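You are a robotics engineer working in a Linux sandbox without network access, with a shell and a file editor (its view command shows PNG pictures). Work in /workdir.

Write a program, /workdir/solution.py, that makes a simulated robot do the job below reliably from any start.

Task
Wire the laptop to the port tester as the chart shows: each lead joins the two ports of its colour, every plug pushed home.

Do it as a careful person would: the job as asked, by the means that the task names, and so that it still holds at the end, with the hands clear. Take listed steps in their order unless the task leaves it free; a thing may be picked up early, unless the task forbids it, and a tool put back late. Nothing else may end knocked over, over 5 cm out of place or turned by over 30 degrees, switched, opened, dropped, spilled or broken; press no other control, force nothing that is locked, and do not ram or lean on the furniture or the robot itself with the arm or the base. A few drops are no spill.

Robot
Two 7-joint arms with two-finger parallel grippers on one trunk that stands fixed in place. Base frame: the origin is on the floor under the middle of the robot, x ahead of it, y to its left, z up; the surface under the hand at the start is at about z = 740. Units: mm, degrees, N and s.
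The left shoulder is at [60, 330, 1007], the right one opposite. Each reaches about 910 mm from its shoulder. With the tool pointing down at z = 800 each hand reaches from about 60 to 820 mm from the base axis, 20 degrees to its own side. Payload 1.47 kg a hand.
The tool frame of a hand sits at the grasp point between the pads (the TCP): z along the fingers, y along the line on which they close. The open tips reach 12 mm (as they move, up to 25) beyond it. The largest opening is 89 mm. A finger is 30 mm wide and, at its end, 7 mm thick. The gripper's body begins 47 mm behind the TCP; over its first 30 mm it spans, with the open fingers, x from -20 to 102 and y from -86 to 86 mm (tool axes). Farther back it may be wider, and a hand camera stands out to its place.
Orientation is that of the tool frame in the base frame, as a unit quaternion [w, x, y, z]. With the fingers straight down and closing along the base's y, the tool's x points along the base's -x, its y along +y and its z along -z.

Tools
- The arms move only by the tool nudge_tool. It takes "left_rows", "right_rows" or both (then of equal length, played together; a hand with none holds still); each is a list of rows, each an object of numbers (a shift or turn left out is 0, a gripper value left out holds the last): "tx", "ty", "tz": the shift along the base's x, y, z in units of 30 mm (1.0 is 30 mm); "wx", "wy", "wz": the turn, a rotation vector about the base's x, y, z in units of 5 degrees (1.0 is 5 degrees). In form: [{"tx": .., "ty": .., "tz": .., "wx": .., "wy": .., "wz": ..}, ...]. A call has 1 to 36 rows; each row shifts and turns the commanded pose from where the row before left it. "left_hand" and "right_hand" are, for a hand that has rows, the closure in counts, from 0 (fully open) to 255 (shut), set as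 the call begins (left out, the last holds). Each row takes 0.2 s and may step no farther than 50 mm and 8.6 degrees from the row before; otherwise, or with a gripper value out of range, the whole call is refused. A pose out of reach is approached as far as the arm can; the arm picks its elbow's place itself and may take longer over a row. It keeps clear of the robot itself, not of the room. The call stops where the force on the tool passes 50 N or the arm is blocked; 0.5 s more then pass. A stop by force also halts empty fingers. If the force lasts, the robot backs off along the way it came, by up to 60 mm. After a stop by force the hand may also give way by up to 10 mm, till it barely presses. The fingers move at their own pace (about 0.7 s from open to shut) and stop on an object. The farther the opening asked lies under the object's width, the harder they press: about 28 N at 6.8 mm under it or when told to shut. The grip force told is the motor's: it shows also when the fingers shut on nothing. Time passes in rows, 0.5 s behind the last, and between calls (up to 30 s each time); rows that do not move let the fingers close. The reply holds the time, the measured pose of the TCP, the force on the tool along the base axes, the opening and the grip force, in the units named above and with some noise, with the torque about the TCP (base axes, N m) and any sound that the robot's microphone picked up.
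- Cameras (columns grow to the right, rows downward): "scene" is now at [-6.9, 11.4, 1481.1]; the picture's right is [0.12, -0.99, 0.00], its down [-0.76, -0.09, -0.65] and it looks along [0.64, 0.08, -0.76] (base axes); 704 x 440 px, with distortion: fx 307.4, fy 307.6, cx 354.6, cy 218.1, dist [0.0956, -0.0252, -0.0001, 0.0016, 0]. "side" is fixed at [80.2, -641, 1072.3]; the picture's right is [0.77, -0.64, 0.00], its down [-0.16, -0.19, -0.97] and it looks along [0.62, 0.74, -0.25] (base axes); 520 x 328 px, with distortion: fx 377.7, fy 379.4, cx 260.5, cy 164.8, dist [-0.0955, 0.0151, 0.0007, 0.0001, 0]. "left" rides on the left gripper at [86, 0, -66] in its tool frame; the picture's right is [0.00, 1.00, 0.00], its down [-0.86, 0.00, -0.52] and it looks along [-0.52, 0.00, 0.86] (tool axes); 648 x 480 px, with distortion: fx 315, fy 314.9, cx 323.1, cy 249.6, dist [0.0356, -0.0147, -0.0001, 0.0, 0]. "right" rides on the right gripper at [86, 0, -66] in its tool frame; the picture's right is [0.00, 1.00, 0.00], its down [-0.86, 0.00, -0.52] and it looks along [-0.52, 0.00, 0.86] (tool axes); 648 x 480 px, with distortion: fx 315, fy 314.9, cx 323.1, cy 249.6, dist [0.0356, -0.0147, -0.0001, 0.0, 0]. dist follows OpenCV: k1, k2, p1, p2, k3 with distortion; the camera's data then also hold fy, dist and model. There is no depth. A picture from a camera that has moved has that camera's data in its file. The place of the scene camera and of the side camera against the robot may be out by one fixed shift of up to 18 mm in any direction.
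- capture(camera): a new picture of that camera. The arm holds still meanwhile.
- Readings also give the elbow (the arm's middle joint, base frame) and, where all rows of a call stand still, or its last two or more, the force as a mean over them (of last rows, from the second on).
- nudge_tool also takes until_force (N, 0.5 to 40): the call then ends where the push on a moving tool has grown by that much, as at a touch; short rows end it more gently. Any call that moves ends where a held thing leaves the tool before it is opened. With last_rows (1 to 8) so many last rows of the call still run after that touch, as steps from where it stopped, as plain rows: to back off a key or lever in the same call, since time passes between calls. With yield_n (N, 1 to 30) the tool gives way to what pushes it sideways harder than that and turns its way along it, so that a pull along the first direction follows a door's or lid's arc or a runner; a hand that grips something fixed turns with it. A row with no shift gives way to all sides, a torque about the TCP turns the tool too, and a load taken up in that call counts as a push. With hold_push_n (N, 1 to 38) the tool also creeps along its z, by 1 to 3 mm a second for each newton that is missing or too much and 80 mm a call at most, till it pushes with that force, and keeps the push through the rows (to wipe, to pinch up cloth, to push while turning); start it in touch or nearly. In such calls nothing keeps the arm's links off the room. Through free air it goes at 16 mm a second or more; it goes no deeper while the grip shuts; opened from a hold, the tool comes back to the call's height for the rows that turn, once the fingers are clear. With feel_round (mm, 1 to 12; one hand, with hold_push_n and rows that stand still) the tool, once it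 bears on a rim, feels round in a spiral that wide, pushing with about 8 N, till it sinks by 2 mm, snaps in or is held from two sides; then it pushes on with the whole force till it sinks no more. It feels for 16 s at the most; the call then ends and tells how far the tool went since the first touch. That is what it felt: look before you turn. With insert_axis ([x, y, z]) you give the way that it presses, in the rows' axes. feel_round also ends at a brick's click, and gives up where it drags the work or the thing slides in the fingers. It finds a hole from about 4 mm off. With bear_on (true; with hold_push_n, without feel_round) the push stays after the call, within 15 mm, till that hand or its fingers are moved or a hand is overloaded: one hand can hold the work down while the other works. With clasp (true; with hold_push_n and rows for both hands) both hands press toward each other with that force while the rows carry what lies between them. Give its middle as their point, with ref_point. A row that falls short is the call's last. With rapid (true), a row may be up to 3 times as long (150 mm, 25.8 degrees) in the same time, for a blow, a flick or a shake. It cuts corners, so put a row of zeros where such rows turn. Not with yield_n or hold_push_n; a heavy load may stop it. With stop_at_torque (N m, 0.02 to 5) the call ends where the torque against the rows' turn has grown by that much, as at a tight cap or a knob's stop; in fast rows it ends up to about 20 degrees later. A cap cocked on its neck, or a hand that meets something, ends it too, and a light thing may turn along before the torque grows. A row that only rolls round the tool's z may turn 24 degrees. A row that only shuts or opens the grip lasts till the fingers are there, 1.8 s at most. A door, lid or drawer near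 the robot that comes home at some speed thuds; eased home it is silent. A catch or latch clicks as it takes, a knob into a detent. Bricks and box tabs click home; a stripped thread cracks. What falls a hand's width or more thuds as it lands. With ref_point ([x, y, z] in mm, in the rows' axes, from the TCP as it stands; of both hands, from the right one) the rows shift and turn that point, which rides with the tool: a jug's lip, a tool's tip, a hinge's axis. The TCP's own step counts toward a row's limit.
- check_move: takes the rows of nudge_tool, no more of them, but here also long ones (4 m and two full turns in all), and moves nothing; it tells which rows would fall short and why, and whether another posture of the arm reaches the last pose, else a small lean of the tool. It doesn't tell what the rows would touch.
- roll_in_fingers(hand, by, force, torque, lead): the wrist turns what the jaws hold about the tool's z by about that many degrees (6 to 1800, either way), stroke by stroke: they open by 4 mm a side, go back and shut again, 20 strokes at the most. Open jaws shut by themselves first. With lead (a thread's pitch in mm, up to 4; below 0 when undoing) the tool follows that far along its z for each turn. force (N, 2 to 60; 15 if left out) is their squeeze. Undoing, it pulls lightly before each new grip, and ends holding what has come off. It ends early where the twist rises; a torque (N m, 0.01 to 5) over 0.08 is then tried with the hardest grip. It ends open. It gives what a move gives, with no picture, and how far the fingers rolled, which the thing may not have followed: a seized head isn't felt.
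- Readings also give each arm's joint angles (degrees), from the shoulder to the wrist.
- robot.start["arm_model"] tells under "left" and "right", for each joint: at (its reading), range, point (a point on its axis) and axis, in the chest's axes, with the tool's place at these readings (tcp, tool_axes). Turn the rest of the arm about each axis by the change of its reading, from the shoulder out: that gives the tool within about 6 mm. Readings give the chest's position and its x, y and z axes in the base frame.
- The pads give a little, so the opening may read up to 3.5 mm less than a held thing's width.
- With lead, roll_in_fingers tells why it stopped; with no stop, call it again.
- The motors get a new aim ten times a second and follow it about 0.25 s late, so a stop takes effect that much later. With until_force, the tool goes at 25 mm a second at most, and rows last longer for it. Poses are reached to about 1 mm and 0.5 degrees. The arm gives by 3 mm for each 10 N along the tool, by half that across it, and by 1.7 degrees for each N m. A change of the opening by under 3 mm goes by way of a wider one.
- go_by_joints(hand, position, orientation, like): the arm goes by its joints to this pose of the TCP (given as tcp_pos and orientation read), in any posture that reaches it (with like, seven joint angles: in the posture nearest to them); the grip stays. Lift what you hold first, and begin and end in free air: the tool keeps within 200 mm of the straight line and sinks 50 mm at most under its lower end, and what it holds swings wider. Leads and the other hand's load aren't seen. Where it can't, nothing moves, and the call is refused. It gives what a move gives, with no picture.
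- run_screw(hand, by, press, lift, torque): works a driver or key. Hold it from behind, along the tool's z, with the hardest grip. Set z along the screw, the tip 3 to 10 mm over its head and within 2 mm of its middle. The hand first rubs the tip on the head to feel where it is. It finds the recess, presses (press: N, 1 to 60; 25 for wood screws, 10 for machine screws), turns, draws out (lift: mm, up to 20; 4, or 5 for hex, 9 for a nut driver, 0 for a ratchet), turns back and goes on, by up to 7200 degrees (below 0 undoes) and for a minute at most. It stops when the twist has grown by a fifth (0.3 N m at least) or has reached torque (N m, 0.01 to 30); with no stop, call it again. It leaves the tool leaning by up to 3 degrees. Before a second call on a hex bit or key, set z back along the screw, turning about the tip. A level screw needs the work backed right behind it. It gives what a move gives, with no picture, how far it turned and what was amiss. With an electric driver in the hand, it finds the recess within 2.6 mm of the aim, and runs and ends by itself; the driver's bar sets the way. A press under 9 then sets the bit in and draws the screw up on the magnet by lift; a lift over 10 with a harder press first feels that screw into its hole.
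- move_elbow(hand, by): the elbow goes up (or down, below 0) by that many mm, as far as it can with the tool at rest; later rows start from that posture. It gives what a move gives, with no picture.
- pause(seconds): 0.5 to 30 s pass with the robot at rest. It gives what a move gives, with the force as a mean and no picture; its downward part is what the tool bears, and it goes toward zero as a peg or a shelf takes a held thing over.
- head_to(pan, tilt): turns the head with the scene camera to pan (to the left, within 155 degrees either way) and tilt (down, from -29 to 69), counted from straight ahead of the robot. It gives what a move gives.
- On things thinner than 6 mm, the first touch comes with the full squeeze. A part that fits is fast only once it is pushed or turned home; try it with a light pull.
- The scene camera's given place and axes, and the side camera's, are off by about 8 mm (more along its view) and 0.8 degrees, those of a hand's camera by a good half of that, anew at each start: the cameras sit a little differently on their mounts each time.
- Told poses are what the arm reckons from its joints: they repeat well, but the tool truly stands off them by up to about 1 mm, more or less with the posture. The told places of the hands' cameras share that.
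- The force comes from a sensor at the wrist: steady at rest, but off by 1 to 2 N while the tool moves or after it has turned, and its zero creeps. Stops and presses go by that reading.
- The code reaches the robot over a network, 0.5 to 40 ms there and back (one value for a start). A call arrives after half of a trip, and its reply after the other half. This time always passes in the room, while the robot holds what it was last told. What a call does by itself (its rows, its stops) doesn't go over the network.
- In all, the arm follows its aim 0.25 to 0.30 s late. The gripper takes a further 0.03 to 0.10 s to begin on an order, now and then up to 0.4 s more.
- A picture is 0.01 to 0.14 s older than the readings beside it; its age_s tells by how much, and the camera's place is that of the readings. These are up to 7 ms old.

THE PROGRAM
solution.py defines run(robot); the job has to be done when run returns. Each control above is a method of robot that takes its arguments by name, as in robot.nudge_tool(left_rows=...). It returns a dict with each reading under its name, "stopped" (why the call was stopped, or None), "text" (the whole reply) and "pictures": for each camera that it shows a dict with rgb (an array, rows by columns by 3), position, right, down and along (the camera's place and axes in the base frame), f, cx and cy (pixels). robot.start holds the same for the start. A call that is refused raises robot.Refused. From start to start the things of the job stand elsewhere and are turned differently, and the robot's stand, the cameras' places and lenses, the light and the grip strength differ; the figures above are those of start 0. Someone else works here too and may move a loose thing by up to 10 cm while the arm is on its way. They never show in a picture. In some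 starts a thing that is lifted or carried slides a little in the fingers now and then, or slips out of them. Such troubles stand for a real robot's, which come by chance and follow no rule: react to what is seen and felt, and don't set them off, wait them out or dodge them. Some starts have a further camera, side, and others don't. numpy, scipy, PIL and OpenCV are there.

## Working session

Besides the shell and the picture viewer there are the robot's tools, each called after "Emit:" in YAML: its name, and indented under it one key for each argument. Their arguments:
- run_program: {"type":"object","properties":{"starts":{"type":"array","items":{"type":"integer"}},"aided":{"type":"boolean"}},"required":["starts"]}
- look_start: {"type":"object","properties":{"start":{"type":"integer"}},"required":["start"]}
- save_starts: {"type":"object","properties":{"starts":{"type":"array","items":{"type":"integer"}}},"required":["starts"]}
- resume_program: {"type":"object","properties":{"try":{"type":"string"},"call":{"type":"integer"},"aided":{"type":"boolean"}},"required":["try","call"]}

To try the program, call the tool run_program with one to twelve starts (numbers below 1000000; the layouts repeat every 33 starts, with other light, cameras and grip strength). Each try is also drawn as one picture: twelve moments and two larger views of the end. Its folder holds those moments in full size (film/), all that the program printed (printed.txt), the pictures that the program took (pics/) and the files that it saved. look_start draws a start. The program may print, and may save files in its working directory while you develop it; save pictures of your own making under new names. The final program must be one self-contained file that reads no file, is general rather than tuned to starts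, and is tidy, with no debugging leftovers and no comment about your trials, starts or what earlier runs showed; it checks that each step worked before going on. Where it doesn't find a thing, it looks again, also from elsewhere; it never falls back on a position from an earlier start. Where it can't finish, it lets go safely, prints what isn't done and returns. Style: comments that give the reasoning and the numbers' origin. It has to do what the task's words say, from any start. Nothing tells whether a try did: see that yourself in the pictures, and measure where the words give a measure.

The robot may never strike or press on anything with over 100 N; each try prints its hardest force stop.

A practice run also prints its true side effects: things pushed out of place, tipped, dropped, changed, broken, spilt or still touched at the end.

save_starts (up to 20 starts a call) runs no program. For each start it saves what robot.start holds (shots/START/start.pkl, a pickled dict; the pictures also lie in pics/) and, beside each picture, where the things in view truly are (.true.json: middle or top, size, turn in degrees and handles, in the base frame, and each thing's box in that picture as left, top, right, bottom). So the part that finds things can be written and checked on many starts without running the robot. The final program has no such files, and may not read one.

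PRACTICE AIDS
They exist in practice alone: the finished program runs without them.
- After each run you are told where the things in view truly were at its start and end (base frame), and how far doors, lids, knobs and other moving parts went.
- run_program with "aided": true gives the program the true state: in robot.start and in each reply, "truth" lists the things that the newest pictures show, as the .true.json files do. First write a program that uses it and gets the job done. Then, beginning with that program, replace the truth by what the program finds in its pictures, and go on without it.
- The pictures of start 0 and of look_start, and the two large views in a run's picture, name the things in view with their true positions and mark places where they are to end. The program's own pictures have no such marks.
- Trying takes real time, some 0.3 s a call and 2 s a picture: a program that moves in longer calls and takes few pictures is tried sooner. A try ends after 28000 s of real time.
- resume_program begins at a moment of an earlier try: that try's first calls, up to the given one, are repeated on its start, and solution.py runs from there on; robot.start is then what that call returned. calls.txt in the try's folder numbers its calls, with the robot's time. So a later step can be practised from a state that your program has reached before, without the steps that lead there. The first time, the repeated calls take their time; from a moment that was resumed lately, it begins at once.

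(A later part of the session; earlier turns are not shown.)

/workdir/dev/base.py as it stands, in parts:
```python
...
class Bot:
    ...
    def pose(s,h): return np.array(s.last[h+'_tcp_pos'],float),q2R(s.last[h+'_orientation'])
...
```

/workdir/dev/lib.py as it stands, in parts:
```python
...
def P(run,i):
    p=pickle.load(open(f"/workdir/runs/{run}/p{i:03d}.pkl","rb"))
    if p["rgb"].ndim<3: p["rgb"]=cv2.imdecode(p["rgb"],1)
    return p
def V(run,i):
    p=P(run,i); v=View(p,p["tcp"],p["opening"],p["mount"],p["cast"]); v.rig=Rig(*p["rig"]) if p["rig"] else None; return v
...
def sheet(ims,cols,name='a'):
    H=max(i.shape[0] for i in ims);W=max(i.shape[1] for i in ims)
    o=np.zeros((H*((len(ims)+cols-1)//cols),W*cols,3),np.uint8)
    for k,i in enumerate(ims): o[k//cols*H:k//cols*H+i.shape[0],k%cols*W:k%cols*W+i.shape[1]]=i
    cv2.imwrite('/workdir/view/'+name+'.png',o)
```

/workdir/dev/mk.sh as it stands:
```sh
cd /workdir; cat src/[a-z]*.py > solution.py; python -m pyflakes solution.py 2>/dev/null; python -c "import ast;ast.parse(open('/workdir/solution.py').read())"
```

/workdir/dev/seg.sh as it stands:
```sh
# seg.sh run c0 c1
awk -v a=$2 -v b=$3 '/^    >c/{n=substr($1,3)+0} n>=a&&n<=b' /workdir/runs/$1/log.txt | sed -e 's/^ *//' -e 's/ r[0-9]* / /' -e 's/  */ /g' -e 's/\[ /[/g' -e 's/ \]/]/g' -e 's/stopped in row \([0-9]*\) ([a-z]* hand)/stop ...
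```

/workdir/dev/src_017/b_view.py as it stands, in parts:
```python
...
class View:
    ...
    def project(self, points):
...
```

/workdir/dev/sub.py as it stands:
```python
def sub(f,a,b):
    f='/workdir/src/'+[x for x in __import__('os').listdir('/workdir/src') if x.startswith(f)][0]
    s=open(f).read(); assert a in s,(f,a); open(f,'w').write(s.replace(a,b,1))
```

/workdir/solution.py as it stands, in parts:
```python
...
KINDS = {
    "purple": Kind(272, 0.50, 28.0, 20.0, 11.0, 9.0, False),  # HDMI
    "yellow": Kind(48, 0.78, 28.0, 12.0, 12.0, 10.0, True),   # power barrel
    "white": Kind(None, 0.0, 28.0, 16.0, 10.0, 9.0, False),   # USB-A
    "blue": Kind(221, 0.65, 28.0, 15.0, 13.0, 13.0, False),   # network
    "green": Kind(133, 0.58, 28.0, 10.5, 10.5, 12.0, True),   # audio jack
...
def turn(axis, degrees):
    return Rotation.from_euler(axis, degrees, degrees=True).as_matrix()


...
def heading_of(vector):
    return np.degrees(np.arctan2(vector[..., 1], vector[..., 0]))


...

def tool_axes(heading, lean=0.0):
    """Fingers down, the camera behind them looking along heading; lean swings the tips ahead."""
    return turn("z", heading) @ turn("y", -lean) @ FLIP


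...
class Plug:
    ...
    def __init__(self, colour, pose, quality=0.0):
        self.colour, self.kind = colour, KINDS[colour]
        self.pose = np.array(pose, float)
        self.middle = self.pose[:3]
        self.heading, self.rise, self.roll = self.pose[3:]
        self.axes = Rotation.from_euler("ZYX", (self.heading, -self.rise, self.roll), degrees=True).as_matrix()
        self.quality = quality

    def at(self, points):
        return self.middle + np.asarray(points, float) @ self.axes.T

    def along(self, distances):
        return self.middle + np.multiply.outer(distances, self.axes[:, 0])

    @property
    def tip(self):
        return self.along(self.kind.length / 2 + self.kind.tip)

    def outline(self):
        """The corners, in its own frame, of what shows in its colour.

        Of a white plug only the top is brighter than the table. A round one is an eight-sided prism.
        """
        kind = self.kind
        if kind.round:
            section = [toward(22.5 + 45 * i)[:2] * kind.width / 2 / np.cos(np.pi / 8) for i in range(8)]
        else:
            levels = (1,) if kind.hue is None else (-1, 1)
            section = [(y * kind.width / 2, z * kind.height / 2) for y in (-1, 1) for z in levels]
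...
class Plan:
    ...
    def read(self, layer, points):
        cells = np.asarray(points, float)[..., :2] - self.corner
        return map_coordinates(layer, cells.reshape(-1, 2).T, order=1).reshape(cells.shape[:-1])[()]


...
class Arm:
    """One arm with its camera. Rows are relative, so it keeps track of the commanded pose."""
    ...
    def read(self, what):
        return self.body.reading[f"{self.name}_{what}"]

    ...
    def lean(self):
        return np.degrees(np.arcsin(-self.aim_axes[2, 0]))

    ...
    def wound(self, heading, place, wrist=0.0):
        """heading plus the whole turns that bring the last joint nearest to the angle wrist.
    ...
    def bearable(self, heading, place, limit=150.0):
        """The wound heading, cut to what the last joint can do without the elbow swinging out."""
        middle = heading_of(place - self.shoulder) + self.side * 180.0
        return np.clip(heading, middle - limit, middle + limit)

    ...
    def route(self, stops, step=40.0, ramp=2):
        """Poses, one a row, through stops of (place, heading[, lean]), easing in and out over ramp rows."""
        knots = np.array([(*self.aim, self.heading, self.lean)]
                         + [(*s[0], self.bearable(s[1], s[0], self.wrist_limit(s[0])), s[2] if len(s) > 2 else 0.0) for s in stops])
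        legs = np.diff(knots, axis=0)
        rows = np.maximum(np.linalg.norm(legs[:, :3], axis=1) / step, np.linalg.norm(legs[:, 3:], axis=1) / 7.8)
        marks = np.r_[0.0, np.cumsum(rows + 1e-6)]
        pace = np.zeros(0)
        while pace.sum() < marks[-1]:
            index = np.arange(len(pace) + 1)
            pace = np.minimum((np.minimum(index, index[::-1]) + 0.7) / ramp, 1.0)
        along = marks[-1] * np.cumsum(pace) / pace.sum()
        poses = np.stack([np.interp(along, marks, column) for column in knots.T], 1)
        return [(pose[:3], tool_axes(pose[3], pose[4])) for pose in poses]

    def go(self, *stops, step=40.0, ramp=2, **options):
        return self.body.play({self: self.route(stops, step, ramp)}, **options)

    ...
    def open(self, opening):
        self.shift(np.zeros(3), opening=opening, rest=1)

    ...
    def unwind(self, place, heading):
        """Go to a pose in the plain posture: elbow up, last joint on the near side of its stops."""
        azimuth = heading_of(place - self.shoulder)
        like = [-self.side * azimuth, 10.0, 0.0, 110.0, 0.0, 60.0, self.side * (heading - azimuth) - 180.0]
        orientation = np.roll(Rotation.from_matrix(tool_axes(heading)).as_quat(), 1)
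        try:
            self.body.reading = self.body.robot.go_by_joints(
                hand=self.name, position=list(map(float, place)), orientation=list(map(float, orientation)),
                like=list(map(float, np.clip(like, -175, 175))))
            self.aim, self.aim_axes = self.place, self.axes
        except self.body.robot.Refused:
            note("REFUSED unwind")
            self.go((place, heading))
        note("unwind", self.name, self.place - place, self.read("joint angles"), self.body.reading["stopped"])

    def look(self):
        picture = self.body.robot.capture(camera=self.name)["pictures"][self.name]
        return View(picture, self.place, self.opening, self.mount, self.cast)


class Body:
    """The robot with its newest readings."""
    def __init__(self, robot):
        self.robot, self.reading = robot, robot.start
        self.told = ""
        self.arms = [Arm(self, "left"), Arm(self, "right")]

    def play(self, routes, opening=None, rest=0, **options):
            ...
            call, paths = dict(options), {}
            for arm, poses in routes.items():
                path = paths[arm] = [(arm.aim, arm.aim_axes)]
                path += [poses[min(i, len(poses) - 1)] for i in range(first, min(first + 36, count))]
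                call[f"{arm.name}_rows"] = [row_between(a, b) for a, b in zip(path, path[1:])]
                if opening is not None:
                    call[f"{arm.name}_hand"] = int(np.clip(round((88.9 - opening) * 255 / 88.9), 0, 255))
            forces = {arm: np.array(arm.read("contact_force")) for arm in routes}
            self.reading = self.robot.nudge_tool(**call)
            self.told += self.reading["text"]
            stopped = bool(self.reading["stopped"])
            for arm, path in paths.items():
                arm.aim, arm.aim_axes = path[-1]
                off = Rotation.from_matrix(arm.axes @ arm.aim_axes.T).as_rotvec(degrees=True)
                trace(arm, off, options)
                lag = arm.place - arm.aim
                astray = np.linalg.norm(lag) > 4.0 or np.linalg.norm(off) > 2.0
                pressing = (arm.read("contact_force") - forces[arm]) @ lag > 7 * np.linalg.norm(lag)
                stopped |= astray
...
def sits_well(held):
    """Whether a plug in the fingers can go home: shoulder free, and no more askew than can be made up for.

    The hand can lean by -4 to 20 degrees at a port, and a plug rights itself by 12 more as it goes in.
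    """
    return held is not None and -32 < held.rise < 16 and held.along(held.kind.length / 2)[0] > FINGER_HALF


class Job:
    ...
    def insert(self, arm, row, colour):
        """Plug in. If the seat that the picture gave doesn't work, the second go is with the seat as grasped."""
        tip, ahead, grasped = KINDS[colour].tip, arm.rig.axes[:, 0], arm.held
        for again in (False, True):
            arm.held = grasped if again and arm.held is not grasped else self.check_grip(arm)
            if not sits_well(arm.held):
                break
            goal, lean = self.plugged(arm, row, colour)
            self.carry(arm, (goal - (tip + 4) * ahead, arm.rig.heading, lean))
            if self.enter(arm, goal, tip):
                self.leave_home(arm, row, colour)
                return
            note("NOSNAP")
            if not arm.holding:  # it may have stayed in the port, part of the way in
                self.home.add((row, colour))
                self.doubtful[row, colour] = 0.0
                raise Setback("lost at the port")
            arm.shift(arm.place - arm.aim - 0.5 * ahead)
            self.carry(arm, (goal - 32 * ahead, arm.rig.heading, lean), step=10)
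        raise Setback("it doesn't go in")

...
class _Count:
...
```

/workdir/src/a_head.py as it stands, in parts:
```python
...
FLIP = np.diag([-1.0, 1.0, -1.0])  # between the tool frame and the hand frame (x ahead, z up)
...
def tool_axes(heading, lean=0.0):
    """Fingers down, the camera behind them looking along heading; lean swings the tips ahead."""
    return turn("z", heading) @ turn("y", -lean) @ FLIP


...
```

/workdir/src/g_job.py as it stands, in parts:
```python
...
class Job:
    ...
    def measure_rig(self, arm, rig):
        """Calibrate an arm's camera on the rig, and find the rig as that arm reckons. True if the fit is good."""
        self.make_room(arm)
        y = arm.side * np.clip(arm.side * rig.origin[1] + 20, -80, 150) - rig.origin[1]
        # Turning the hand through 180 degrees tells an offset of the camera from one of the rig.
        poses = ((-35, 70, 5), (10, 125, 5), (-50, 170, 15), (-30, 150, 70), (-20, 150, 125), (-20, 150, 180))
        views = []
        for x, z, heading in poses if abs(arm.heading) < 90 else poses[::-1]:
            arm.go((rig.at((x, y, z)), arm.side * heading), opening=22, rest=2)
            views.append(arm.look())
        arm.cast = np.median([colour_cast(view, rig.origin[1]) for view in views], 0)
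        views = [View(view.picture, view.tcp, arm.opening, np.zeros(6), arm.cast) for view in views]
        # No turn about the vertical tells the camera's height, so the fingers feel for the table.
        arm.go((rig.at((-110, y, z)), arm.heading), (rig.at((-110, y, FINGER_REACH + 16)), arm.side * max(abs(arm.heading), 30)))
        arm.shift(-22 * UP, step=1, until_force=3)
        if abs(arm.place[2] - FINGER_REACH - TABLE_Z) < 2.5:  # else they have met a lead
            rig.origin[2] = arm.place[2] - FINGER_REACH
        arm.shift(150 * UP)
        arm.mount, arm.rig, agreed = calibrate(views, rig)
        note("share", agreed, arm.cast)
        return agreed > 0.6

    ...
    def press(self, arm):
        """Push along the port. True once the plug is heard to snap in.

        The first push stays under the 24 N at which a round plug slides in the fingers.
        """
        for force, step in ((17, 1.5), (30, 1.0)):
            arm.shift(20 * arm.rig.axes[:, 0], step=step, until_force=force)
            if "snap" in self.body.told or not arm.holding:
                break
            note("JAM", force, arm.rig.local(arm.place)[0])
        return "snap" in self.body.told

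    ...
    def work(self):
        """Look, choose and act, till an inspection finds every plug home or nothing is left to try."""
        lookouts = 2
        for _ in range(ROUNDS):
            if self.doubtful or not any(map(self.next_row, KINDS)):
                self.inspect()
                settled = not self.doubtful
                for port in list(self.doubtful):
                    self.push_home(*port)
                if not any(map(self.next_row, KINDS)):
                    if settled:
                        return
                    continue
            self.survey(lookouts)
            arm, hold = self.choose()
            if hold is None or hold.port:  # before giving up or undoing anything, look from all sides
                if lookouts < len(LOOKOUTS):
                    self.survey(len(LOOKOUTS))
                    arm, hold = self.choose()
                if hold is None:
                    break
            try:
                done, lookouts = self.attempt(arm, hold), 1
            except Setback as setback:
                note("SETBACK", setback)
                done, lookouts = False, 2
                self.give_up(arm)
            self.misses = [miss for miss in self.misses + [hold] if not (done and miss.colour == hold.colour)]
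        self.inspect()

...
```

View /workdir/view/a.png

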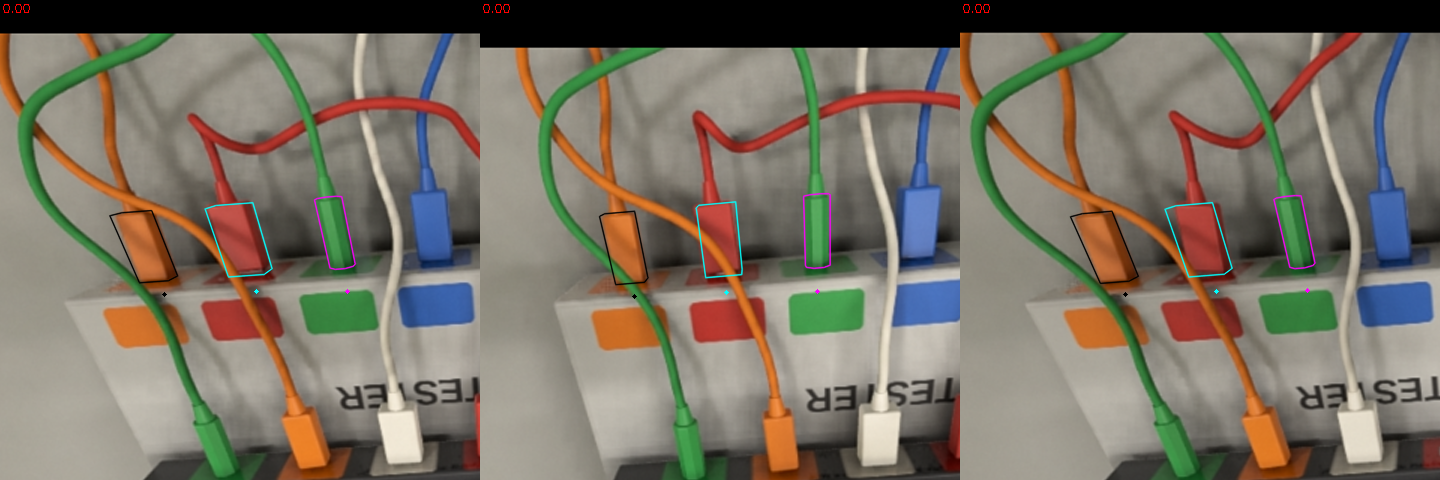

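```bash
cd /workdir && cp -r src dev/src_024 && cat > /tmp/e.py <<'E'
exec(open('/workdir/dev/sub.py').read())
sub('e','''            self.body.reading = self.body.robot.go_by_joints(
                hand=self.name, position=list(map(float, place)), orientation=list(map(float, orientation)),
                like=list(map(float, np.clip(like, -175, 175))))
''','''            self.body.reading = self.body.listen(self.body.robot.go_by_joints(
                hand=self.name, position=list(map(float, place)), orientation=list(map(float, orientation)),
                like=list(map(float, np.clip(like, -175, 175)))))
''')
sub('e','''        picture = self.body.robot.capture(camera=self.name)["pictures"][self.name]''','''        picture = self.body.listen(self.body.robot.capture(camera=self.name))["pictures"][self.name]''')
sub('e','''        self.told = ""
        self.arms = [Arm(self, "left"), Arm(self, "right")]
''','''        self.snapped = False  # a plug has gone home during the last move
        self.popped = False   # one has come out since the ports were last looked at
        self.arms = [Arm(self, "left"), Arm(self, "right")]

    def listen(self, reply):
        """Note the sounds in a reply: a plug snaps as it goes home, and pops as it leaves its seat."""
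        sounds = "".join(line for line in reply["text"].splitlines() if line.startswith("heard"))
        self.snapped |= "snap" in sounds
        self.popped |= "pop" in sounds
        return reply
''')
sub('e','''        self.told = ""
        for first''','''        self.snapped = False
        for first''')
sub('e','''            self.reading = self.robot.nudge_tool(**call)
            self.told += self.reading["text"]
''','''            self.reading = self.listen(self.robot.nudge_tool(**call))
''')
s=open('/workdir/src/g_job.py').read().replace('"snap" in self.body.told','self.body.snapped'); open('/workdir/src/g_job.py','w').write(s)
sub('g','''            if self.doubtful or not any(map(self.next_row, KINDS)):''','''            if self.doubtful or self.body.popped or not any(map(self.next_row, KINDS)):''')
sub('g','''        views = []
        for y in (95, 10, -75):''','''        views, self.body.popped = [], False
        for y in (95, 10, -75):''')
E
python /tmp/e.py; grep -n told src/*.py; grep -h heard runs/024_start129/log.txt | head -3 | cut -c100-260; grep -h 'heard' runs/*/log.txt | grep -v '\] heard' | head -3;  sh dev/mk.sh; echo '_DROP=0.004' >> solution.py
```

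```text
src/b_view.py:14:        self.told_axes = np.array([picture["right"], picture["down"], picture["along"]], float)
src/b_view.py:15:        self.tcp, self.tool_axes = tcp, self.told_axes.T @ CAMERA_AXES
src/b_view.py:16:        self.told_place = tcp + self.tool_axes @ CAMERA_AT
src/b_view.py:24:        """Correct the told camera pose by a shift and a turn, both in the camera's own axes."""
src/b_view.py:25:        self.place = self.told_place + mount[:3] @ self.told_axes
src/b_view.py:26:        self.axes = Rotation.from_rotvec(mount[3:], degrees=True).as_matrix().T @ self.told_axes
-0.3] w 12.0 [  20   58   22   56  -24   66 -139] heard: snap | stopped in row 11 (right hand): touch
1] w 12.0 [   9   44   26   89  -22   54 -137] heard: snap | stopped in row 3 (right hand): it sank and bears again, or is held from two sides; the commanded pos
5] w 15.3 [  19   59   20   53  -19   72 -144] heard: snap | stopped in row 10 (left hand): touch
```

Emit:
run_program:
  starts: [1,5,10,13,19,23]
  aided: true

```text
start 1: the program ran to its end; ended at 1332 s after 648 calls; force stops 0; side effects: none; picture: runs/027_start1/film.png
truly, at the start (base frame, mm): yellow lead middle [715.0, -351.0, 743.0]; yellow plug middle [866.0, -337.0, 746.0], turned -84.0 degrees; yellow plug middle [564.0, -366.0, 746.0], turned -84.0 degrees; blue lead middle [759.0, 322.0, 743.0]; blue plug middle [913.0, 319.0, 746.0], turned -90.0 degrees; blue plug middle [606.0, 322.0, 746.0], turned -90.0 degrees; purple lead middle [607.0, 162.0, 743.0]; purple plug middle [758.0, 147.0, 745.0], turned -95.0 degrees; purple plug middle [456.0, 173.0, 745.0], turned -95.0 degrees; red lead middle [669.0, -477.0, 743.0]; red plug middle [820.0, -467.0, 745.0], turned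 -86.0 degrees; red plug middle [518.0, -487.0, 745.0], turned -86.0 degrees; white lead middle [679.0, 269.0, 743.0]; white plug middle [830.0, 277.0, 745.0], turned -88.0 degrees; white plug middle [527.0, 264.0, 745.0], turned -88.0 degrees; orange lead middle [595.0, -324.0, 743.0]
truly, at the end (base frame, mm): yellow lead middle [564.0, 18.0, 768.0]; yellow plug middle [597.0, -27.0, 766.0], turned -90.0 degrees; yellow plug middle [677.0, 36.0, 806.0], turned 90.0 degrees; blue lead middle [565.0, -50.0, 769.0]; blue plug middle [598.0, -111.0, 766.0], turned -90.0 degrees; blue plug middle [678.0, -6.0, 806.0], turned 90.0 degrees; purple lead middle [569.0, 2.0, 791.0]; purple plug middle [676.0, -48.0, 806.0], turned -90.0 degrees; purple plug middle [596.0, 15.0, 766.0], turned 90.0 degrees; red lead middle [569.0, -150.0, 802.0]; red plug middle [676.0, -90.0, 806.0], turned 90.0 degrees; red plug middle [596.0, -195.0, 765.0], turned -90.0 degrees; white lead middle [565.0, -109.0, 770.0]; white plug middle [676.0, -132.0, 806.0], turned -90.0 degrees; white plug middle [596.0, -69.0, 767.0], turned 89.0 degrees; orange lead middle [570.0, -229.0, 791.0]
All seven leads are wired, every plug home.

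start 5: the program ran to its end; ended at 882 s after 415 calls; force stops 0; side effects: purple test lead laptop on the floor; purple test lead tester on the floor; picture: runs/027_start5/film.png
truly, at the start (base frame, mm): yellow lead middle [749.0, -298.0, 744.0]; yellow plug middle [900.0, -314.0, 746.0], turned -97.0 degrees; yellow plug middle [598.0, -278.0, 746.0], turned -100.0 degrees; blue lead middle [692.0, 433.0, 745.0]; blue plug middle [843.0, 461.0, 746.0], turned -78.0 degrees; blue plug middle [542.0, 402.0, 747.0], turned -79.0 degrees; purple lead middle [614.0, 241.0, 743.0]; purple plug middle [765.0, 257.0, 745.0], turned -84.0 degrees; purple plug middle [464.0, 222.0, 745.0], turned -84.0 degrees; red lead middle [708.0, -284.0, 743.0]; red plug middle [848.0, -226.0, 745.0], turned -68.0 degrees; red plug middle [568.0, -341.0, 745.0], turned -68.0 degrees; white lead middle [638.0, 435.0, 743.0]; white plug middle [786.0, 401.0, 745.0], turned -100.0 degrees; white plug middle [491.0, 473.0, 745.0], turned -102.0 degrees; orange lead middle [628.0, -232.0, 743.0]
truly, at the end (base frame, mm): yellow lead middle [562.0, 168.0, 772.0]; yellow plug middle [597.0, 123.0, 766.0], turned -90.0 degrees; yellow plug middle [677.0, 186.0, 805.0], turned 89.0 degrees; blue lead middle [567.0, 104.0, 768.0]; blue plug middle [598.0, 39.0, 766.0], turned -90.0 degrees; blue plug middle [678.0, 144.0, 806.0], turned 90.0 degrees; purple lead middle [330.0, -114.0, 10.0]; purple plug middle [479.0, -103.0, 10.0], turned -35.0 degrees; purple plug middle [184.0, -153.0, 10.0], turned -104.0 degrees; red lead middle [567.0, 28.0, 775.0]; red plug middle [677.0, 60.0, 806.0], turned -90.0 degrees; red plug middle [596.0, -45.0, 767.0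], turned 90.0 degrees; white lead middle [564.0, 35.0, 770.0]; white plug middle [596.0, 81.0, 767.0], turned -90.0 degrees; white plug middle [676.0, 18.0, 807.0], turned 90.0 degrees; orange lead middle [566.0, -70.0, 794.0]
Not done: the purple plug is not in the tester; the purple plug is not in the laptop

start 10: the program ran to its end; ended at 1215 s after 595 calls; force stops 0; side effects: none; picture: runs/027_start10/film.png
truly, at the start (base frame, mm): yellow lead middle [624.0, -336.0, 743.0]; yellow plug middle [773.0, -310.0, 746.0], turned -81.0 degrees; yellow plug middle [472.0, -351.0, 746.0], turned -88.0 degrees; blue lead middle [625.0, 426.0, 743.0]; blue plug middle [777.0, 443.0, 746.0], turned -81.0 degrees; blue plug middle [472.0, 415.0, 746.0], turned -87.0 degrees; purple lead middle [675.0, 206.0, 743.0]; purple plug middle [826.0, 204.0, 745.0], turned -90.0 degrees; purple plug middle [523.0, 204.0, 745.0], turned -90.0 degrees; red lead middle [722.0, -277.0, 743.0]; red plug middle [868.0, -233.0, 745.0], turned -73.0 degrees; red plug middle [577.0, -319.0, 745.0], turned -75.0 degrees; white lead middle [732.0, 405.0, 743.0]; white plug middle [876.0, 450.0, 745.0], turned -72.0 degrees; white plug middle [586.0, 363.0, 745.0], turned -73.0 degrees; orange lead middle [601.0, -200.0, 743.0]
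truly, at the end (base frame, mm): yellow lead middle [589.0, 95.0, 782.0]; yellow plug middle [597.0, 73.0, 766.0], turned -91.0 degrees; yellow plug middle [677.0, 136.0, 806.0], turned 90.0 degrees; blue lead middle [570.0, 53.0, 765.0]; blue plug middle [598.0, -11.0, 766.0], turned -91.0 degrees; blue plug middle [678.0, 94.0, 806.0], turned 90.0 degrees; purple lead middle [565.0, 96.0, 798.0]; purple plug middle [596.0, 115.0, 765.0], turned 91.0 degrees; purple plug middle [676.0, 52.0, 805.0], turned -90.0 degrees; red lead middle [563.0, -44.0, 793.0]; red plug middle [676.0, 10.0, 807.0], turned -90.0 degrees; red plug middle [596.0, -95.0, 766.0], turned 90.0 degrees; white lead middle [566.0, -15.0, 770.0]; white plug middle [676.0, -32.0, 807.0], turned -90.0 degrees; white plug middle [596.0, 30.0, 767.0], turned 91.0 degrees; orange lead middle [567.0, -123.0, 795.0]
All seven leads are wired, every plug home.

start 13: the program ran to its end; ended at 1672 s after 837 calls; force stops 0; side effects: none; picture: runs/027_start13/film.png
truly, at the start (base frame, mm): yellow lead middle [666.0, -395.0, 746.0]; yellow plug middle [812.0, -366.0, 746.0], turned -92.0 degrees; yellow plug middle [537.0, -469.0, 746.0], turned -55.0 degrees; blue lead middle [711.0, 353.0, 747.0]; blue plug middle [860.0, 316.0, 746.0], turned -102.0 degrees; blue plug middle [560.0, 381.0, 746.0], turned -102.0 degrees; purple lead middle [630.0, 109.0, 743.0]; purple plug middle [781.0, 113.0, 745.0], turned -88.0 degrees; purple plug middle [479.0, 101.0, 745.0], turned -88.0 degrees; red lead middle [592.0, -430.0, 743.0]; red plug middle [743.0, -424.0, 745.0], turned -84.0 degrees; red plug middle [441.0, -442.0, 745.0], turned -83.0 degrees; white lead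 middle [643.0, 290.0, 743.0]; white plug middle [789.0, 328.0, 745.0], turned -76.0 degrees; white plug middle [495.0, 255.0, 745.0], turned -76.0 degrees; orange lead middle [683.0, -290.0, 743.0]
truly, at the end (base frame, mm): yellow lead middle [563.0, 20.0, 770.0]; yellow plug middle [597.0, -27.0, 766.0], turned -88.0 degrees; yellow plug middle [677.0, 36.0, 806.0], turned 89.0 degrees; blue lead middle [565.0, -44.0, 777.0]; blue plug middle [678.0, -6.0, 806.0], turned -90.0 degrees; blue plug middle [598.0, -111.0, 766.0], turned 90.0 degrees; purple lead middle [562.0, -18.0, 772.0]; purple plug middle [676.0, -48.0, 806.0], turned -90.0 degrees; purple plug middle [596.0, 15.0, 766.0], turned 90.0 degrees; red lead middle [568.0, -123.0, 770.0]; red plug middle [676.0, -90.0, 806.0], turned -90.0 degrees; red plug middle [596.0, -195.0, 766.0], turned 90.0 degrees; white lead middle [568.0, -119.0, 768.0]; white plug middle [676.0, -132.0, 806.0], turned -90.0 degrees; white plug middle [596.0, -69.0, 766.0], turned 90.0 degrees; orange lead middle [570.0, -226.0, 795.0]
All seven leads are wired, every plug home.

start 19: the program ran to its end; ended at 2240 s after 1251 calls; force stops 0; side effects: blue test lead laptop on the floor; blue test lead tester on the floor; orange test lead laptop on the floor; orange test lead tester on the floor; picture: runs/027_start19/film.png
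truly, at the start (base frame, mm): yellow lead middle [695.0, -281.0, 743.0]; yellow plug middle [840.0, -326.0, 746.0], turned -107.0 degrees; yellow plug middle [549.0, -237.0, 746.0], turned -107.0 degrees; blue lead middle [723.0, 415.0, 743.0]; blue plug middle [872.0, 448.0, 746.0], turned -77.0 degrees; blue plug middle [573.0, 378.0, 746.0], turned -77.0 degrees; purple lead middle [627.0, 180.0, 743.0]; purple plug middle [775.0, 214.0, 745.0], turned -76.0 degrees; purple plug middle [481.0, 143.0, 745.0], turned -76.0 degrees; red lead middle [607.0, -361.0, 743.0]; red plug middle [758.0, -365.0, 745.0], turned -92.0 degrees; red plug middle [455.0, -356.0, 745.0], turned -92.0 degrees; white lead middle [607.0, 327.0, 743.0]; white plug middle [758.0, 341.0, 745.0], turned -85.0 degrees; white plug middle [456.0, 315.0, 745.0], turned -85.0 degrees; orange lead middle [707.0, -202.0, 743.0]
truly, at the end (base frame, mm): yellow lead middle [562.0, 118.0, 772.0]; yellow plug middle [597.0, 73.0, 766.0], turned -90.0 degrees; yellow plug middle [677.0, 136.0, 805.0], turned 90.0 degrees; blue lead middle [403.0, 122.0, 9.0]; blue plug middle [264.0, 171.0, 7.0], turned 7.0 degrees; blue plug middle [512.0, 19.0, 7.0], turned -26.0 degrees; purple lead middle [562.0, 74.0, 770.0]; purple plug middle [676.0, 52.0, 806.0], turned -91.0 degrees; purple plug middle [596.0, 115.0, 765.0], turned 90.0 degrees; red lead middle [565.0, -23.0, 776.0]; red plug middle [676.0, 10.0, 805.0], turned -90.0 degrees; red plug middle [596.0, -95.0, 766.0], turned 90.0 degrees; white lead middle [564.0, -17.0, 771.0]; white plug middle [676.0, -32.0, 806.0], turned -90.0 degrees; white plug middle [596.0, 31.0, 766.0], turned 90.0 degrees; orange plug middle [490.0, 102.0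, 4.0], turned -112.0 degrees
Not done: the blue plug is not in the tester; the blue plug is not in the laptop; the orange plug is not in the tester; the orange plug is not in the laptop

start 23: the program ran to its end; ended at 924 s after 443 calls; force stops 0; side effects: green test lead laptop on the floor; green test lead tester on the floor; picture: runs/027_start23/film.png
truly, at the start (base frame, mm): yellow lead middle [716.0, -209.0, 743.0]; yellow plug middle [858.0, -158.0, 746.0], turned -70.0 degrees; yellow plug middle [573.0, -262.0, 746.0], turned -70.0 degrees; blue lead middle [677.0, 477.0, 743.0]; blue plug middle [831.0, 482.0, 746.0], turned -87.0 degrees; blue plug middle [524.0, 468.0, 746.0], turned -87.0 degrees; purple lead middle [600.0, 344.0, 743.0]; purple plug middle [751.0, 346.0, 745.0], turned -88.0 degrees; purple plug middle [449.0, 338.0, 745.0], turned -88.0 degrees; red lead middle [597.0, -285.0, 743.0]; red plug middle [747.0, -267.0, 745.0], turned -83.0 degrees; red plug middle [446.0, -303.0, 745.0], turned -83.0 degrees; white lead middle [598.0, 448.0, 743.0]; white plug middle [749.0, 452.0, 745.0], turned -89.0 degrees; white plug middle [446.0, 447.0, 745.0], turned -89.0 degrees; orange lead middle [606.0, -146.0, 743.0]
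truly, at the end (base frame, mm): yellow lead middle [563.0, 218.0, 769.0]; yellow plug middle [597.0, 173.0, 766.0], turned -90.0 degrees; yellow plug middle [677.0, 236.0, 806.0], turned 90.0 degrees; blue lead middle [566.0, 152.0, 768.0]; blue plug middle [598.0, 89.0, 766.0], turned -90.0 degrees; blue plug middle [678.0, 194.0, 806.0], turned 90.0 degrees; purple lead middle [569.0, 202.0, 792.0]; purple plug middle [676.0, 152.0, 806.0], turned -90.0 degrees; purple plug middle [596.0, 215.0, 765.0], turned 90.0 degrees; red lead middle [564.0, 69.0, 776.0]; red plug middle [677.0, 110.0, 806.0], turned -90.0 degrees; red plug middle [597.0, 5.0, 766.0], turned 90.0 degrees; white lead middle [565.0, 81.0, 770.0]; white plug middle [677.0, 68.0, 806.0], turned -90.0 degrees; white plug middle [596.0, 131.0, 767.0], turned 89.0 degrees; orange lead middle [564.0, 11.0, 770.0]
Not done: the green plug is not in the tester; the green plug is not in the laptop
```

```bash
cd /workdir && python dev/br.py '027_*' | sed -E 's/ \| ok [lr] [a-z]+ [LT]/./g' | cut -c1-400
```

```text
== 027_start1

p18 c43 r yellow L z0.0 r-1/0 q0.98 t0.02 w12.0 l4 lay4 h(2.2,5)MOVED in5 s-1.7
p23 c66 r yellow T z0.0 r-1/0 q0.95 t0.1 w11.5 DROP [-109.   55.  142.] THUD@c79 SETBACK lost on the way.......
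p64 c240 r red T z0.0 r1/1 q0.95 t-0.1 w16.1 lay35 DROP [-139.   86.  384.] THUD@c254 SETBACK lost on the way
p70 c261 r red T z2.2 r1/90 q0.96 t0.51 w10.1 SETDOWN
p74 c276 r red T z2.5 r1/90 q0.95 t0.15 w10.1 SETDOWN
p78 c291 r red T z2.2 r-0/90 q0.98 t0.14 w10.1 SETDOWN
p82 c306 r red T z1.8 r-1/90 q0.97 t0.52 w10.1 SETDOWN
p86 c321 r red T z2.2 r0/90 q0.98 t0.37 w10.1 SETDOWN
p90 c336 r red T z2.2 r-1/90 q0.94 t0.13 w10.1 SETDOWN
p94 c351 r red T z2.2 r0/90 q0.94 t0.34 w10.1 SETDOWN
p98 c366 r red T z2.6 r-0/90 q0.95 t0.3 w10.1 SETDOWN
p102 c381 r green L z0.1 r1/0 q0.99 t0.07 w10.8 SETDOWN.
p111 c420 l green T z0.0 r-17/0 q0.99 t-4.36 w10.8 l-13 DROP [-137.  -53.  137.] THUD@c433 SETBACK lost on the way
p117 c440 l green T z0.0 r-30/0 q0.99 z0.0 r-28/0 q1.00 t-4.23 w0.0 l-24 SETBACK grip
p125 c460 l green T CABLE t-0.2 w2.9 SETDOWN.
p134 c495 r red T z2.5 r-0/90 q0.93 t0.15 w10.1 SETDOWN
p138 c510 r red T z2.2 r-1/90 q0.96 t0.37 w10.1 SETDOWN
p142 c525 r red T z2.5 r-0/90 q0.98 t1.14 w10.1 SETDOWN
p146 c540 r red T z2.4 r-0/90 q0.96 t-0.29 w10.1 SETDOWN....
== 027_start10
..
p28 c87 r purple T z0.0 r-0/-0 q0.99 t-0.1 w20.0 lay12 DROP [   5. -165.  381.] THUD@c101 SETBACK lost on the way
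p34 c108 r purple T z3.8 r-0/90 q0.94 t-0.43 w10.8 SETDOWN
p38 c123 l green L z0.8 r-0/0 q0.99 t-1.03 w10.8 SETDOWN...
p57 c206 l white L z0.0 r-0/2 q0.91 t-0.2 w16.0 DROP [-100.  217.  135.] THUD@c219 SETBACK lost on the way.
p68 c247 l purple T z4.3 r0/90 q0.97 t0.14 w11.2 SETDOWN
p72 c262 l purple T z6.0 r-3/90 q0.96 t0.62 w11.2 SETDOWN
p76 c277 l purple T z4.5 r-1/90 q0.96 t0.37 w11.2 SETDOWN
p80 c292 l purple T z4.6 r-1/90 q0.96 t0.46 w10.8 SETDOWN
p84 c307 l purple T z5.2 r0/90 q0.98 t-0.25 w11.2 SETDOWN
p88 c322 r yellow L z0.0 r-1/0 q0.99 t-0.1 w12.0 SETDOWN.
p97 c361 l yellow T z0.0 r-1/0 q0.96 t-0.2 w12.0 SETDOWN
p101 c377 r yellow T z0.0 r-2/-0 q0.76 t1.5 w13.2 SETDOWN
p105 c393 r yellow T z0.0 r-0/-0 q0.94 z0.3 r-4/0 q0.89 z0.0 r-3/-0 q0.91 t-0.0 w12.0 SETDOWN......
p143 c552 l purple L z4.3 r-0/90 q0.99 t0.42 w11.2 SETDOWN.
== 027_start13
..
p28 c86 r yellow L z0.0 r-1/0 q0.98 t-0.18 w12.1 l4 lay8 h(1.6,4)MOVED in8 s-2.9.....
p58 c217 l blue L z0.0 r-0/2 q0.96 t0.2 w15.2 lay4 DROP [-78. 329. 313.] THUD@c232 SETBACK lost on the way..
p74 c283 r orange T z0.1 r1/1 q0.88 t-0.16 w13.2 SETDOWN
p78 c299 r orange T z0.0 r-0/0 q0.98 t0.0 w13.2 SETDOWN
p82 c315 l blue L CABLE t0.2 w3.3 SETDOWN
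p86 c331 l blue L z1.4 r-0/90 q0.93 t-1.53 w13.2 SETDOWN
p90 c347 l blue L z1.4 r-2/0 q0.92 t-1.33 w13.2 SETDOWN
p94 c363 l blue L z0.0 r-2/-0 q0.92 t-0.0 w13.2 SETDOWN
p98 c379 l blue L z1.1 r-1/1 q0.92 t-0.98 w13.2 SETDOWN
p102 c395 l blue L z2.0 r-3/-1 q0.91 t-0.79 w13.2 SETDOWN
p106 c410 l blue L z1.0 r-3/-1 q0.92 t-0.99 w13.2 SETDOWN
p110 c426 l blue L z0.7 r-3/-0 q0.89 t-0.79 w13.2 SETDOWN
p114 c442 l blue L z0.8 r-2/-0 q0.90 t-0.86 w13.2 SETDOWN
p118 c458 r orange T z0.9 r-0/0 q0.97 t-1.04 w12.8 SETDOWN DROP [-132. -192.   83.] SETBACK lost on the way.
p129 c502 r orange L z0.7 r-1/-1 q0.90 t-0.92 w13.2 h(0.8,26)MOVED HELD it doesn't go in SETDOWN.
p139 c541 l blue L z1.4 r-2/-1 q0.92 t-1.3 w13.2 SETDOWN
p143 c557 l blue L z1.6 r-2/0 q0.90 t-0.27 w12.8 SETDOWN
p147 c572 l blue L z1.4 r-2/-0 q0.90 t-1.38 w13.2 SETDOWN DROP [-75. 392.  54.]
p151 c590 l blue L CABLE t-1.0 w3.3 SETDOWN
p155 c606 l blue L z1.5 r-2/-0 q0.90 t-1.49 w13.2 SETDOWN
p159 c622 l blue L z1.4 r-2/1 q0.92 t-1.56 w13.2 SETDOWN
p163 c638 l blue L z1.3 r-5/-0 q0.92 t-1.32 w13.2 SETDOWN
p167 c654 l blue L z0.6 r-0/90 q0.93 t-0.58 w13.2 SETDOWN
p171 c670 l blue L z0.1 r2/0 q0.89 z0.9 r-2/0 q0.90 t-1.0 w12.8 SETDOWN
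p177 c690 l blue L z0.7 r1/90 q0.97 t-0.69 w13.2 SETDOWN
p181 c706 l blue L CABLE t0.1 w3.5 SETDOWN.
p190 c747 r blue T z0.9 r-3/0 q0.91 t-1.35 w13.2 SETDOWN
p194 c763 r blue T z0.8 r-2/-0 q0.90 t-1.03 w13.2 SETDOWN
p198 c779 r blue T z1.1 r-1/-1 q0.90 t-1.17 w13.2 SETDOWN
p202 c795 r blue T CABLE t-0.3 w3.3 SETDOWN.
== 027_start19
..
p28 c87 r orange T z0.4 r-1/-1 q0.98 t-0.33 w12.7 lay26 DROP [-122.   48.  385.] THUD@c101 SETBACK lost on the way
p34 c108 l blue L z0.0 r1/1 q0.96 t-0.22 w14.8 lay1 DROP [-48. 125. 390.] THUD@c122 SETBACK lost on the way THUD@c124 THUD@c126 THUD@c126
p40 c129 r yellow L z0.0 r-1/-0 q0.98 t0.4 w12.0 SETDOWN....
p64 c232 l green L z0.6 r-0/0 q0.98 t-0.52 w10.9 SETDOWN....
p96 c346 r blue L GONE"""""""""""""""""""""""""""""""""""
== 027_start23

p18 c43 l green L z0.2 r-1/-0 q0.98 t-0.29 w10.8 lay4 DROP [-76. 151. 384.] THUD@c57 SETBACK lost on the way
p24 c64 r green L z0.0 r0/0 q0.99 t-0.0 w10.8 lay5 DROP [-128.   -6.  397.] THUD@c78 THUD@c79 SETBACK lost on the way.
p35 c108 r blue T z0.0 r-1/-0 q0.99 t0.1 w14.8 DROP [-128.  -71.   58.] SETBACK lost on the way
p41 c128 r blue T CABLE t0.1 w5.2 SETDOWN..
p55 c189 r white L z0.0 r-1/-3 q0.92 t-0.14 w16.0 l8 h(1.4,-30)MOVED HELD it doesn't go in SETDOWN
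p60 c207 r white L z0.0 r0/-3 q0.93 z0.0 r-1/-2 q0.87 t-0.04 w16.0 l8 h(1.4,2)MOVED in3 s-0.8
p67 c231 r yellow L z0.0 r-0/0 q0.95 t0.1 w12.0 SETDOWN....
p91 c333 r orange T z0.0 r0/2 q0.91 t0.2 w13.3 lay24 h(1.4,4)MOVED in3 s-1.2...
== 027_start5
.
p23 c66 l green T z0.2 r-1/-0 q0.99 t-0.25 w10.8 DROP [-100.   -9.  142.] THUD@c79 SETBACK lost on the way...
p44 c151 l white T z0.0 r-0/-2 q1.00 t-0.0 w16.0 lay20 DROP [-56.  41.  73.] SETBACK lost on the way..
p60 c220 l purple T z0.5 r-1/1 q0.97 t-0.43 w20.4 lay26 DROP [-145.  -88.  358.] THUD@c235 THUD@c236 SETBACK lost on the way
p66 c242 r yellow L z0.0 r-1/0 q0.96 t-0.0 w12.0 SETDOWN......
```

```bash
cd /workdir && sh dev/seg.sh 027_start13 283 298 200 | grep -v pic | cut -c1-260; cat > /tmp/a.py <<'E'
exec(open('/workdir/dev/lib.py').read())
import re
ims=[]
for d in sorted(glob.glob('runs/02[47]_*')):
    run=os.path.basename(d); L=open(d+'/log.txt').read().split('\n')
    for k,l in enumerate(L):
        if l.startswith('# inhand'):
            sh,ri=map(float,l.split()[2:4])
            if abs(ri)>7 or abs(sh)>3:
                i=int(re.search(r'p(\d+)',L[k-1]).group(1)); p=P(run,i); v=V(run,i); c,pose=p['held']
                t=[t for t in (p['truth'] or []) if t['name']==c+' plug' and np.linalg.norm(np.array(t['centre'])-p['tcp'])<45]
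                print(run,i,c,sh,ri,'held rise',round(pose[4]),[(x['tilt'],np.array(x['centre'])-p['tcp']) for x in t])
                uv=v.project(v.tcp+v.tool_axes@FLIP@pose[:3]).astype(int)
                ims.append(cv2.resize(v.picture['rgb'][uv[1]-70:uv[1]+70,uv[0]-50:uv[0]+50,::-1],None,fx=2.2,fy=2.2,interpolation=cv2.INTER_CUBIC))
sheet(ims,6)
E
python /tmp/a.py
```

```text
>c283 t616 l [579.8 118.5 1000.] h180 e [-0.2 -0.8 -0.5] [0.2 0.1 -0.2] F [0.0, -0.1, 0.2] w 0.0 [28 17 -7 90 2 73 21] 
>c283 t616 r [580. -341.5 1000.] h-180 e [-0.4 -0.4 -0.8] [0.2 0.5 -0.] F [1.0, -1.0, 0.0] w 0.0 [14 9 -16 101 3 71 -3] 
# survey blue(593,400,h6 q0.97 c0.00) blue(605,224,h348 q0.92 c0.00) orange(535,-250,h166 q1.00 c0.18)
# options blue/l/c 109.6 orange/r/p 92.6 {'blue': 0.0, 'orange': 3.0}
# JOB right orange tester plug
>c286 t622 l [400. 560. 1020.] h160 e [0.6 -0.7 -0.8] [0.1 0.3 0.2] F [0.0, 0.3, 0.1] w 0.0 [7 -16 -37 122 -10 72 -45] 
>c287 t624 r [458.2 -277. 875.] h-194 e [-0.6 -0.3 -0.7] [0. 0.2 0.] F [1.2, -1.0, 0.3] w 24.9 [19 -5 -11 139 -1 46 23] 
>c289 t626 r [480.3 -189.8 875.] h-194 e [0.4 0.1 -0.3] [0. 0.3 0.] F [1.1, -1.0, 0.3] w 24.9 [24 2 -5 130 0 47 32] 
# close [524.5 -247.27 0.06] 165.04 19.0 [537.12 -250.65 743.83 165.04 1. 0.64] 0.88 0.12
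>c291 t628 r [524.5 -247.3 776.4] h-195 e [0.3 -0.6 0.1] [0. 0. -0.3] F [1.3, -1.2, 0.3] w 20.9 [18 19 -8 128 4 33 22] 
>c292 t631 r [524.6 -247.4 761.4] h-195 e [0.2 -0.2 3.8] [0. 0. -0.2] F [-0.1, 0.2, 0.2] w 20.9 [18 20 -7 128 5 32 22] stop10: touch
>c293 t631 r [524.8 -247.6 765.9] h-195 e [0. 0. -0.7] [-0. -0.1 0.] F [-0.2, 0.1, 0.3] w 20.9 [18 20 -7 128 5 32 22] 
# touched -0.16
>c294 t633 r [524.8 -247.6 765.7] h-195 e [-0.3 -0.3 0.5] [-0. -0.1 0.] F [-0.2, 0.3, -0.2] w 13.2 [18 20 -7 128 5 32 22] 
# grasp orange touched -0.16 w 13.2 22.1 0.9 lean 0.0
# set down [479. -215. 740.] -204.61 0.85 reach 69.27 tail 30.0
>c295 t636 r [479. -215. 779.3] h-205 e [0.1 0.2 -0.3] [0.2 0.3 0.2] F [-0.2, 0.7, -0.5] w 13.2 [21 13 -6 137 2 30 39] 
>c296 t638 r [479. -215. 767.2] h-205 e [-0.3 -0.2 -0.] [0.1 0.2 0.1] F [0.3, 0.0, 0.0] w 13.2 [21 15 -6 137 2 28 39] 
>c297 t640 r [478.9 -215. 767.2] h-205 e [-0.1 -0.1 -0.1] [-0.1 -0.1 0.] F [0.4, 0.0, -0.3] w 23.1 [21 15 -6 137 2 28 39] 
>c298 t641 r [478.9 -215. 890.] h-205 e [-0.4 0. -0.1] [0. -0.2 0.] F [0.0, -0.3, -0.2] w 23.1 [22 -2 -6 132 -1 48 41] 
024_start124 46 red 4.4 18.75 held rise -14 []
024_start129 108 green 0.6 17.97 held rise 0 []
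024_start129 121 green 0.0 16.68 held rise -5 []
024_start132 21 yellow 1.8 7.33 held rise -4 []
027_start13 132 orange 0.8 26.43 held rise -1 []
027_start23 58 white 1.4 -30.35 held rise -9 [(91, array([ 10.3,   0.4, -22.6]))]
```

View /workdir/view/a.png

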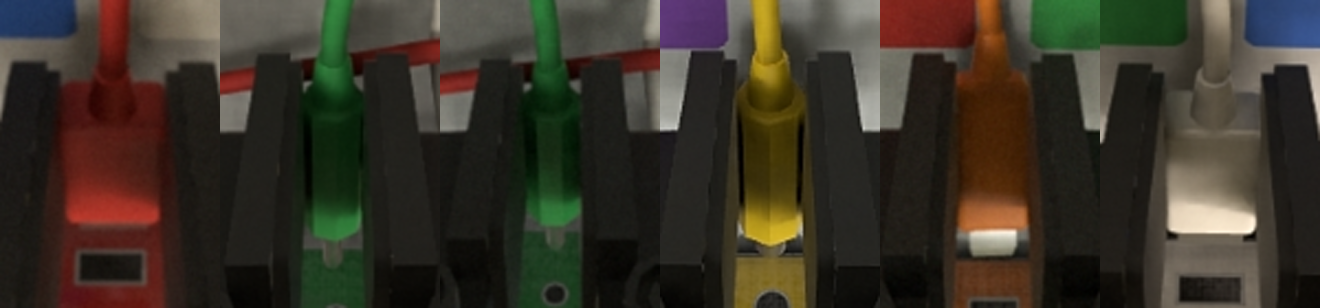

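```bash
cd /workdir && cat > /tmp/e.py <<'E'
exec(open('/workdir/dev/sub.py').read())
sub('a','''def tool_axes(heading, lean=0.0):
    """Fingers down, the camera behind them looking along heading; lean swings the tips ahead."""
    return turn("z", heading) @ turn("y", -lean) @ FLIP''','''def tool_axes(heading, lean=0.0, tilt=0.0):
    """Fingers down, the camera behind them looking along heading. lean swings the tips ahead, tilt to the left."""
    return turn("ZYX", (heading, -lean, tilt)) @ FLIP''')
sub('d','''Rotation.from_euler("ZYX", (self.heading, -self.rise, self.roll), degrees=True).as_matrix()''','''turn("ZYX", (self.heading, -self.rise, self.roll))''')
sub('e','''    @property
    def heading(self):
        return self.wound(heading_of(self.aim_axes[:, 1]) - 90.0, self.aim''','''    @property
    def tilt(self):
        return np.degrees(np.arctan2(self.aim_axes[2, 1], -self.aim_axes[2, 2]))

    @property
    def heading(self):
        return self.wound(heading_of(-self.aim_axes[:, 0]), self.aim''')
sub('e','''(place, heading[, lean]), easing''','''(place, heading[, lean[, tilt]]), easing''')
sub('e','''self.heading, self.lean)]
''','''self.heading, self.lean, self.tilt)]
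''')
sub('e''',''', s[2] if len(s) > 2 else 0.0) for s in stops])''',''', *s[2:], 0.0, 0.0)[:6] for s in stops])''')
sub('e','tool_axes(pose[3], pose[4])','tool_axes(*pose[3:])')
sub('g','''            if not sits_well(arm.held):
                break''','''            if not sits_well(arm.held):
                continue''')
E
python /tmp/e.py; sh dev/mk.sh; cat >> solution.py <<'E'
def run(robot):
    b=Body(_Count(robot)); l,r=b.arms
    for a in b.arms: a.unwind(np.array([470.,a.side*230,1000]),a.side*15)
    r.go((np.array([400.,-560,1020]),-160))
    for x,y,h,t in ((490,450,90,-55),(490,450,270,55),(490,250,90,-55),(490,250,260,55),(490,50,100,-55),(490,50,260,55),(490,-150,100,-55),(490,-150,260,55),(490,350,180,55),(490,350,180,-55),(490,0,140,-55),(490,0,220,55)):
        p=np.array([x,y,900.])
        l.go((p,h),opening=10); j0=np.round(l.read('joint angles'))
        ok=l.go((p-(0,0,100),h,0,t),rest=1); j1=np.round(l.read('joint angles')); t1=l.tilt; st=b.reading['stopped']; el=l.read('elbow')
        ok2=l.go((p,h))
        print(x,y,h,t,j0,ok,round(t1),st,j1,round(el[2]),ok2,np.round(l.read('joint angles')))
        if abs(l.read('joint angles')[2])>45 or abs(l.read('joint angles')[4])>70: l.unwind(p+(0,0,100),l.bearable(h,p,140))
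E
```

```text
(no output)
```

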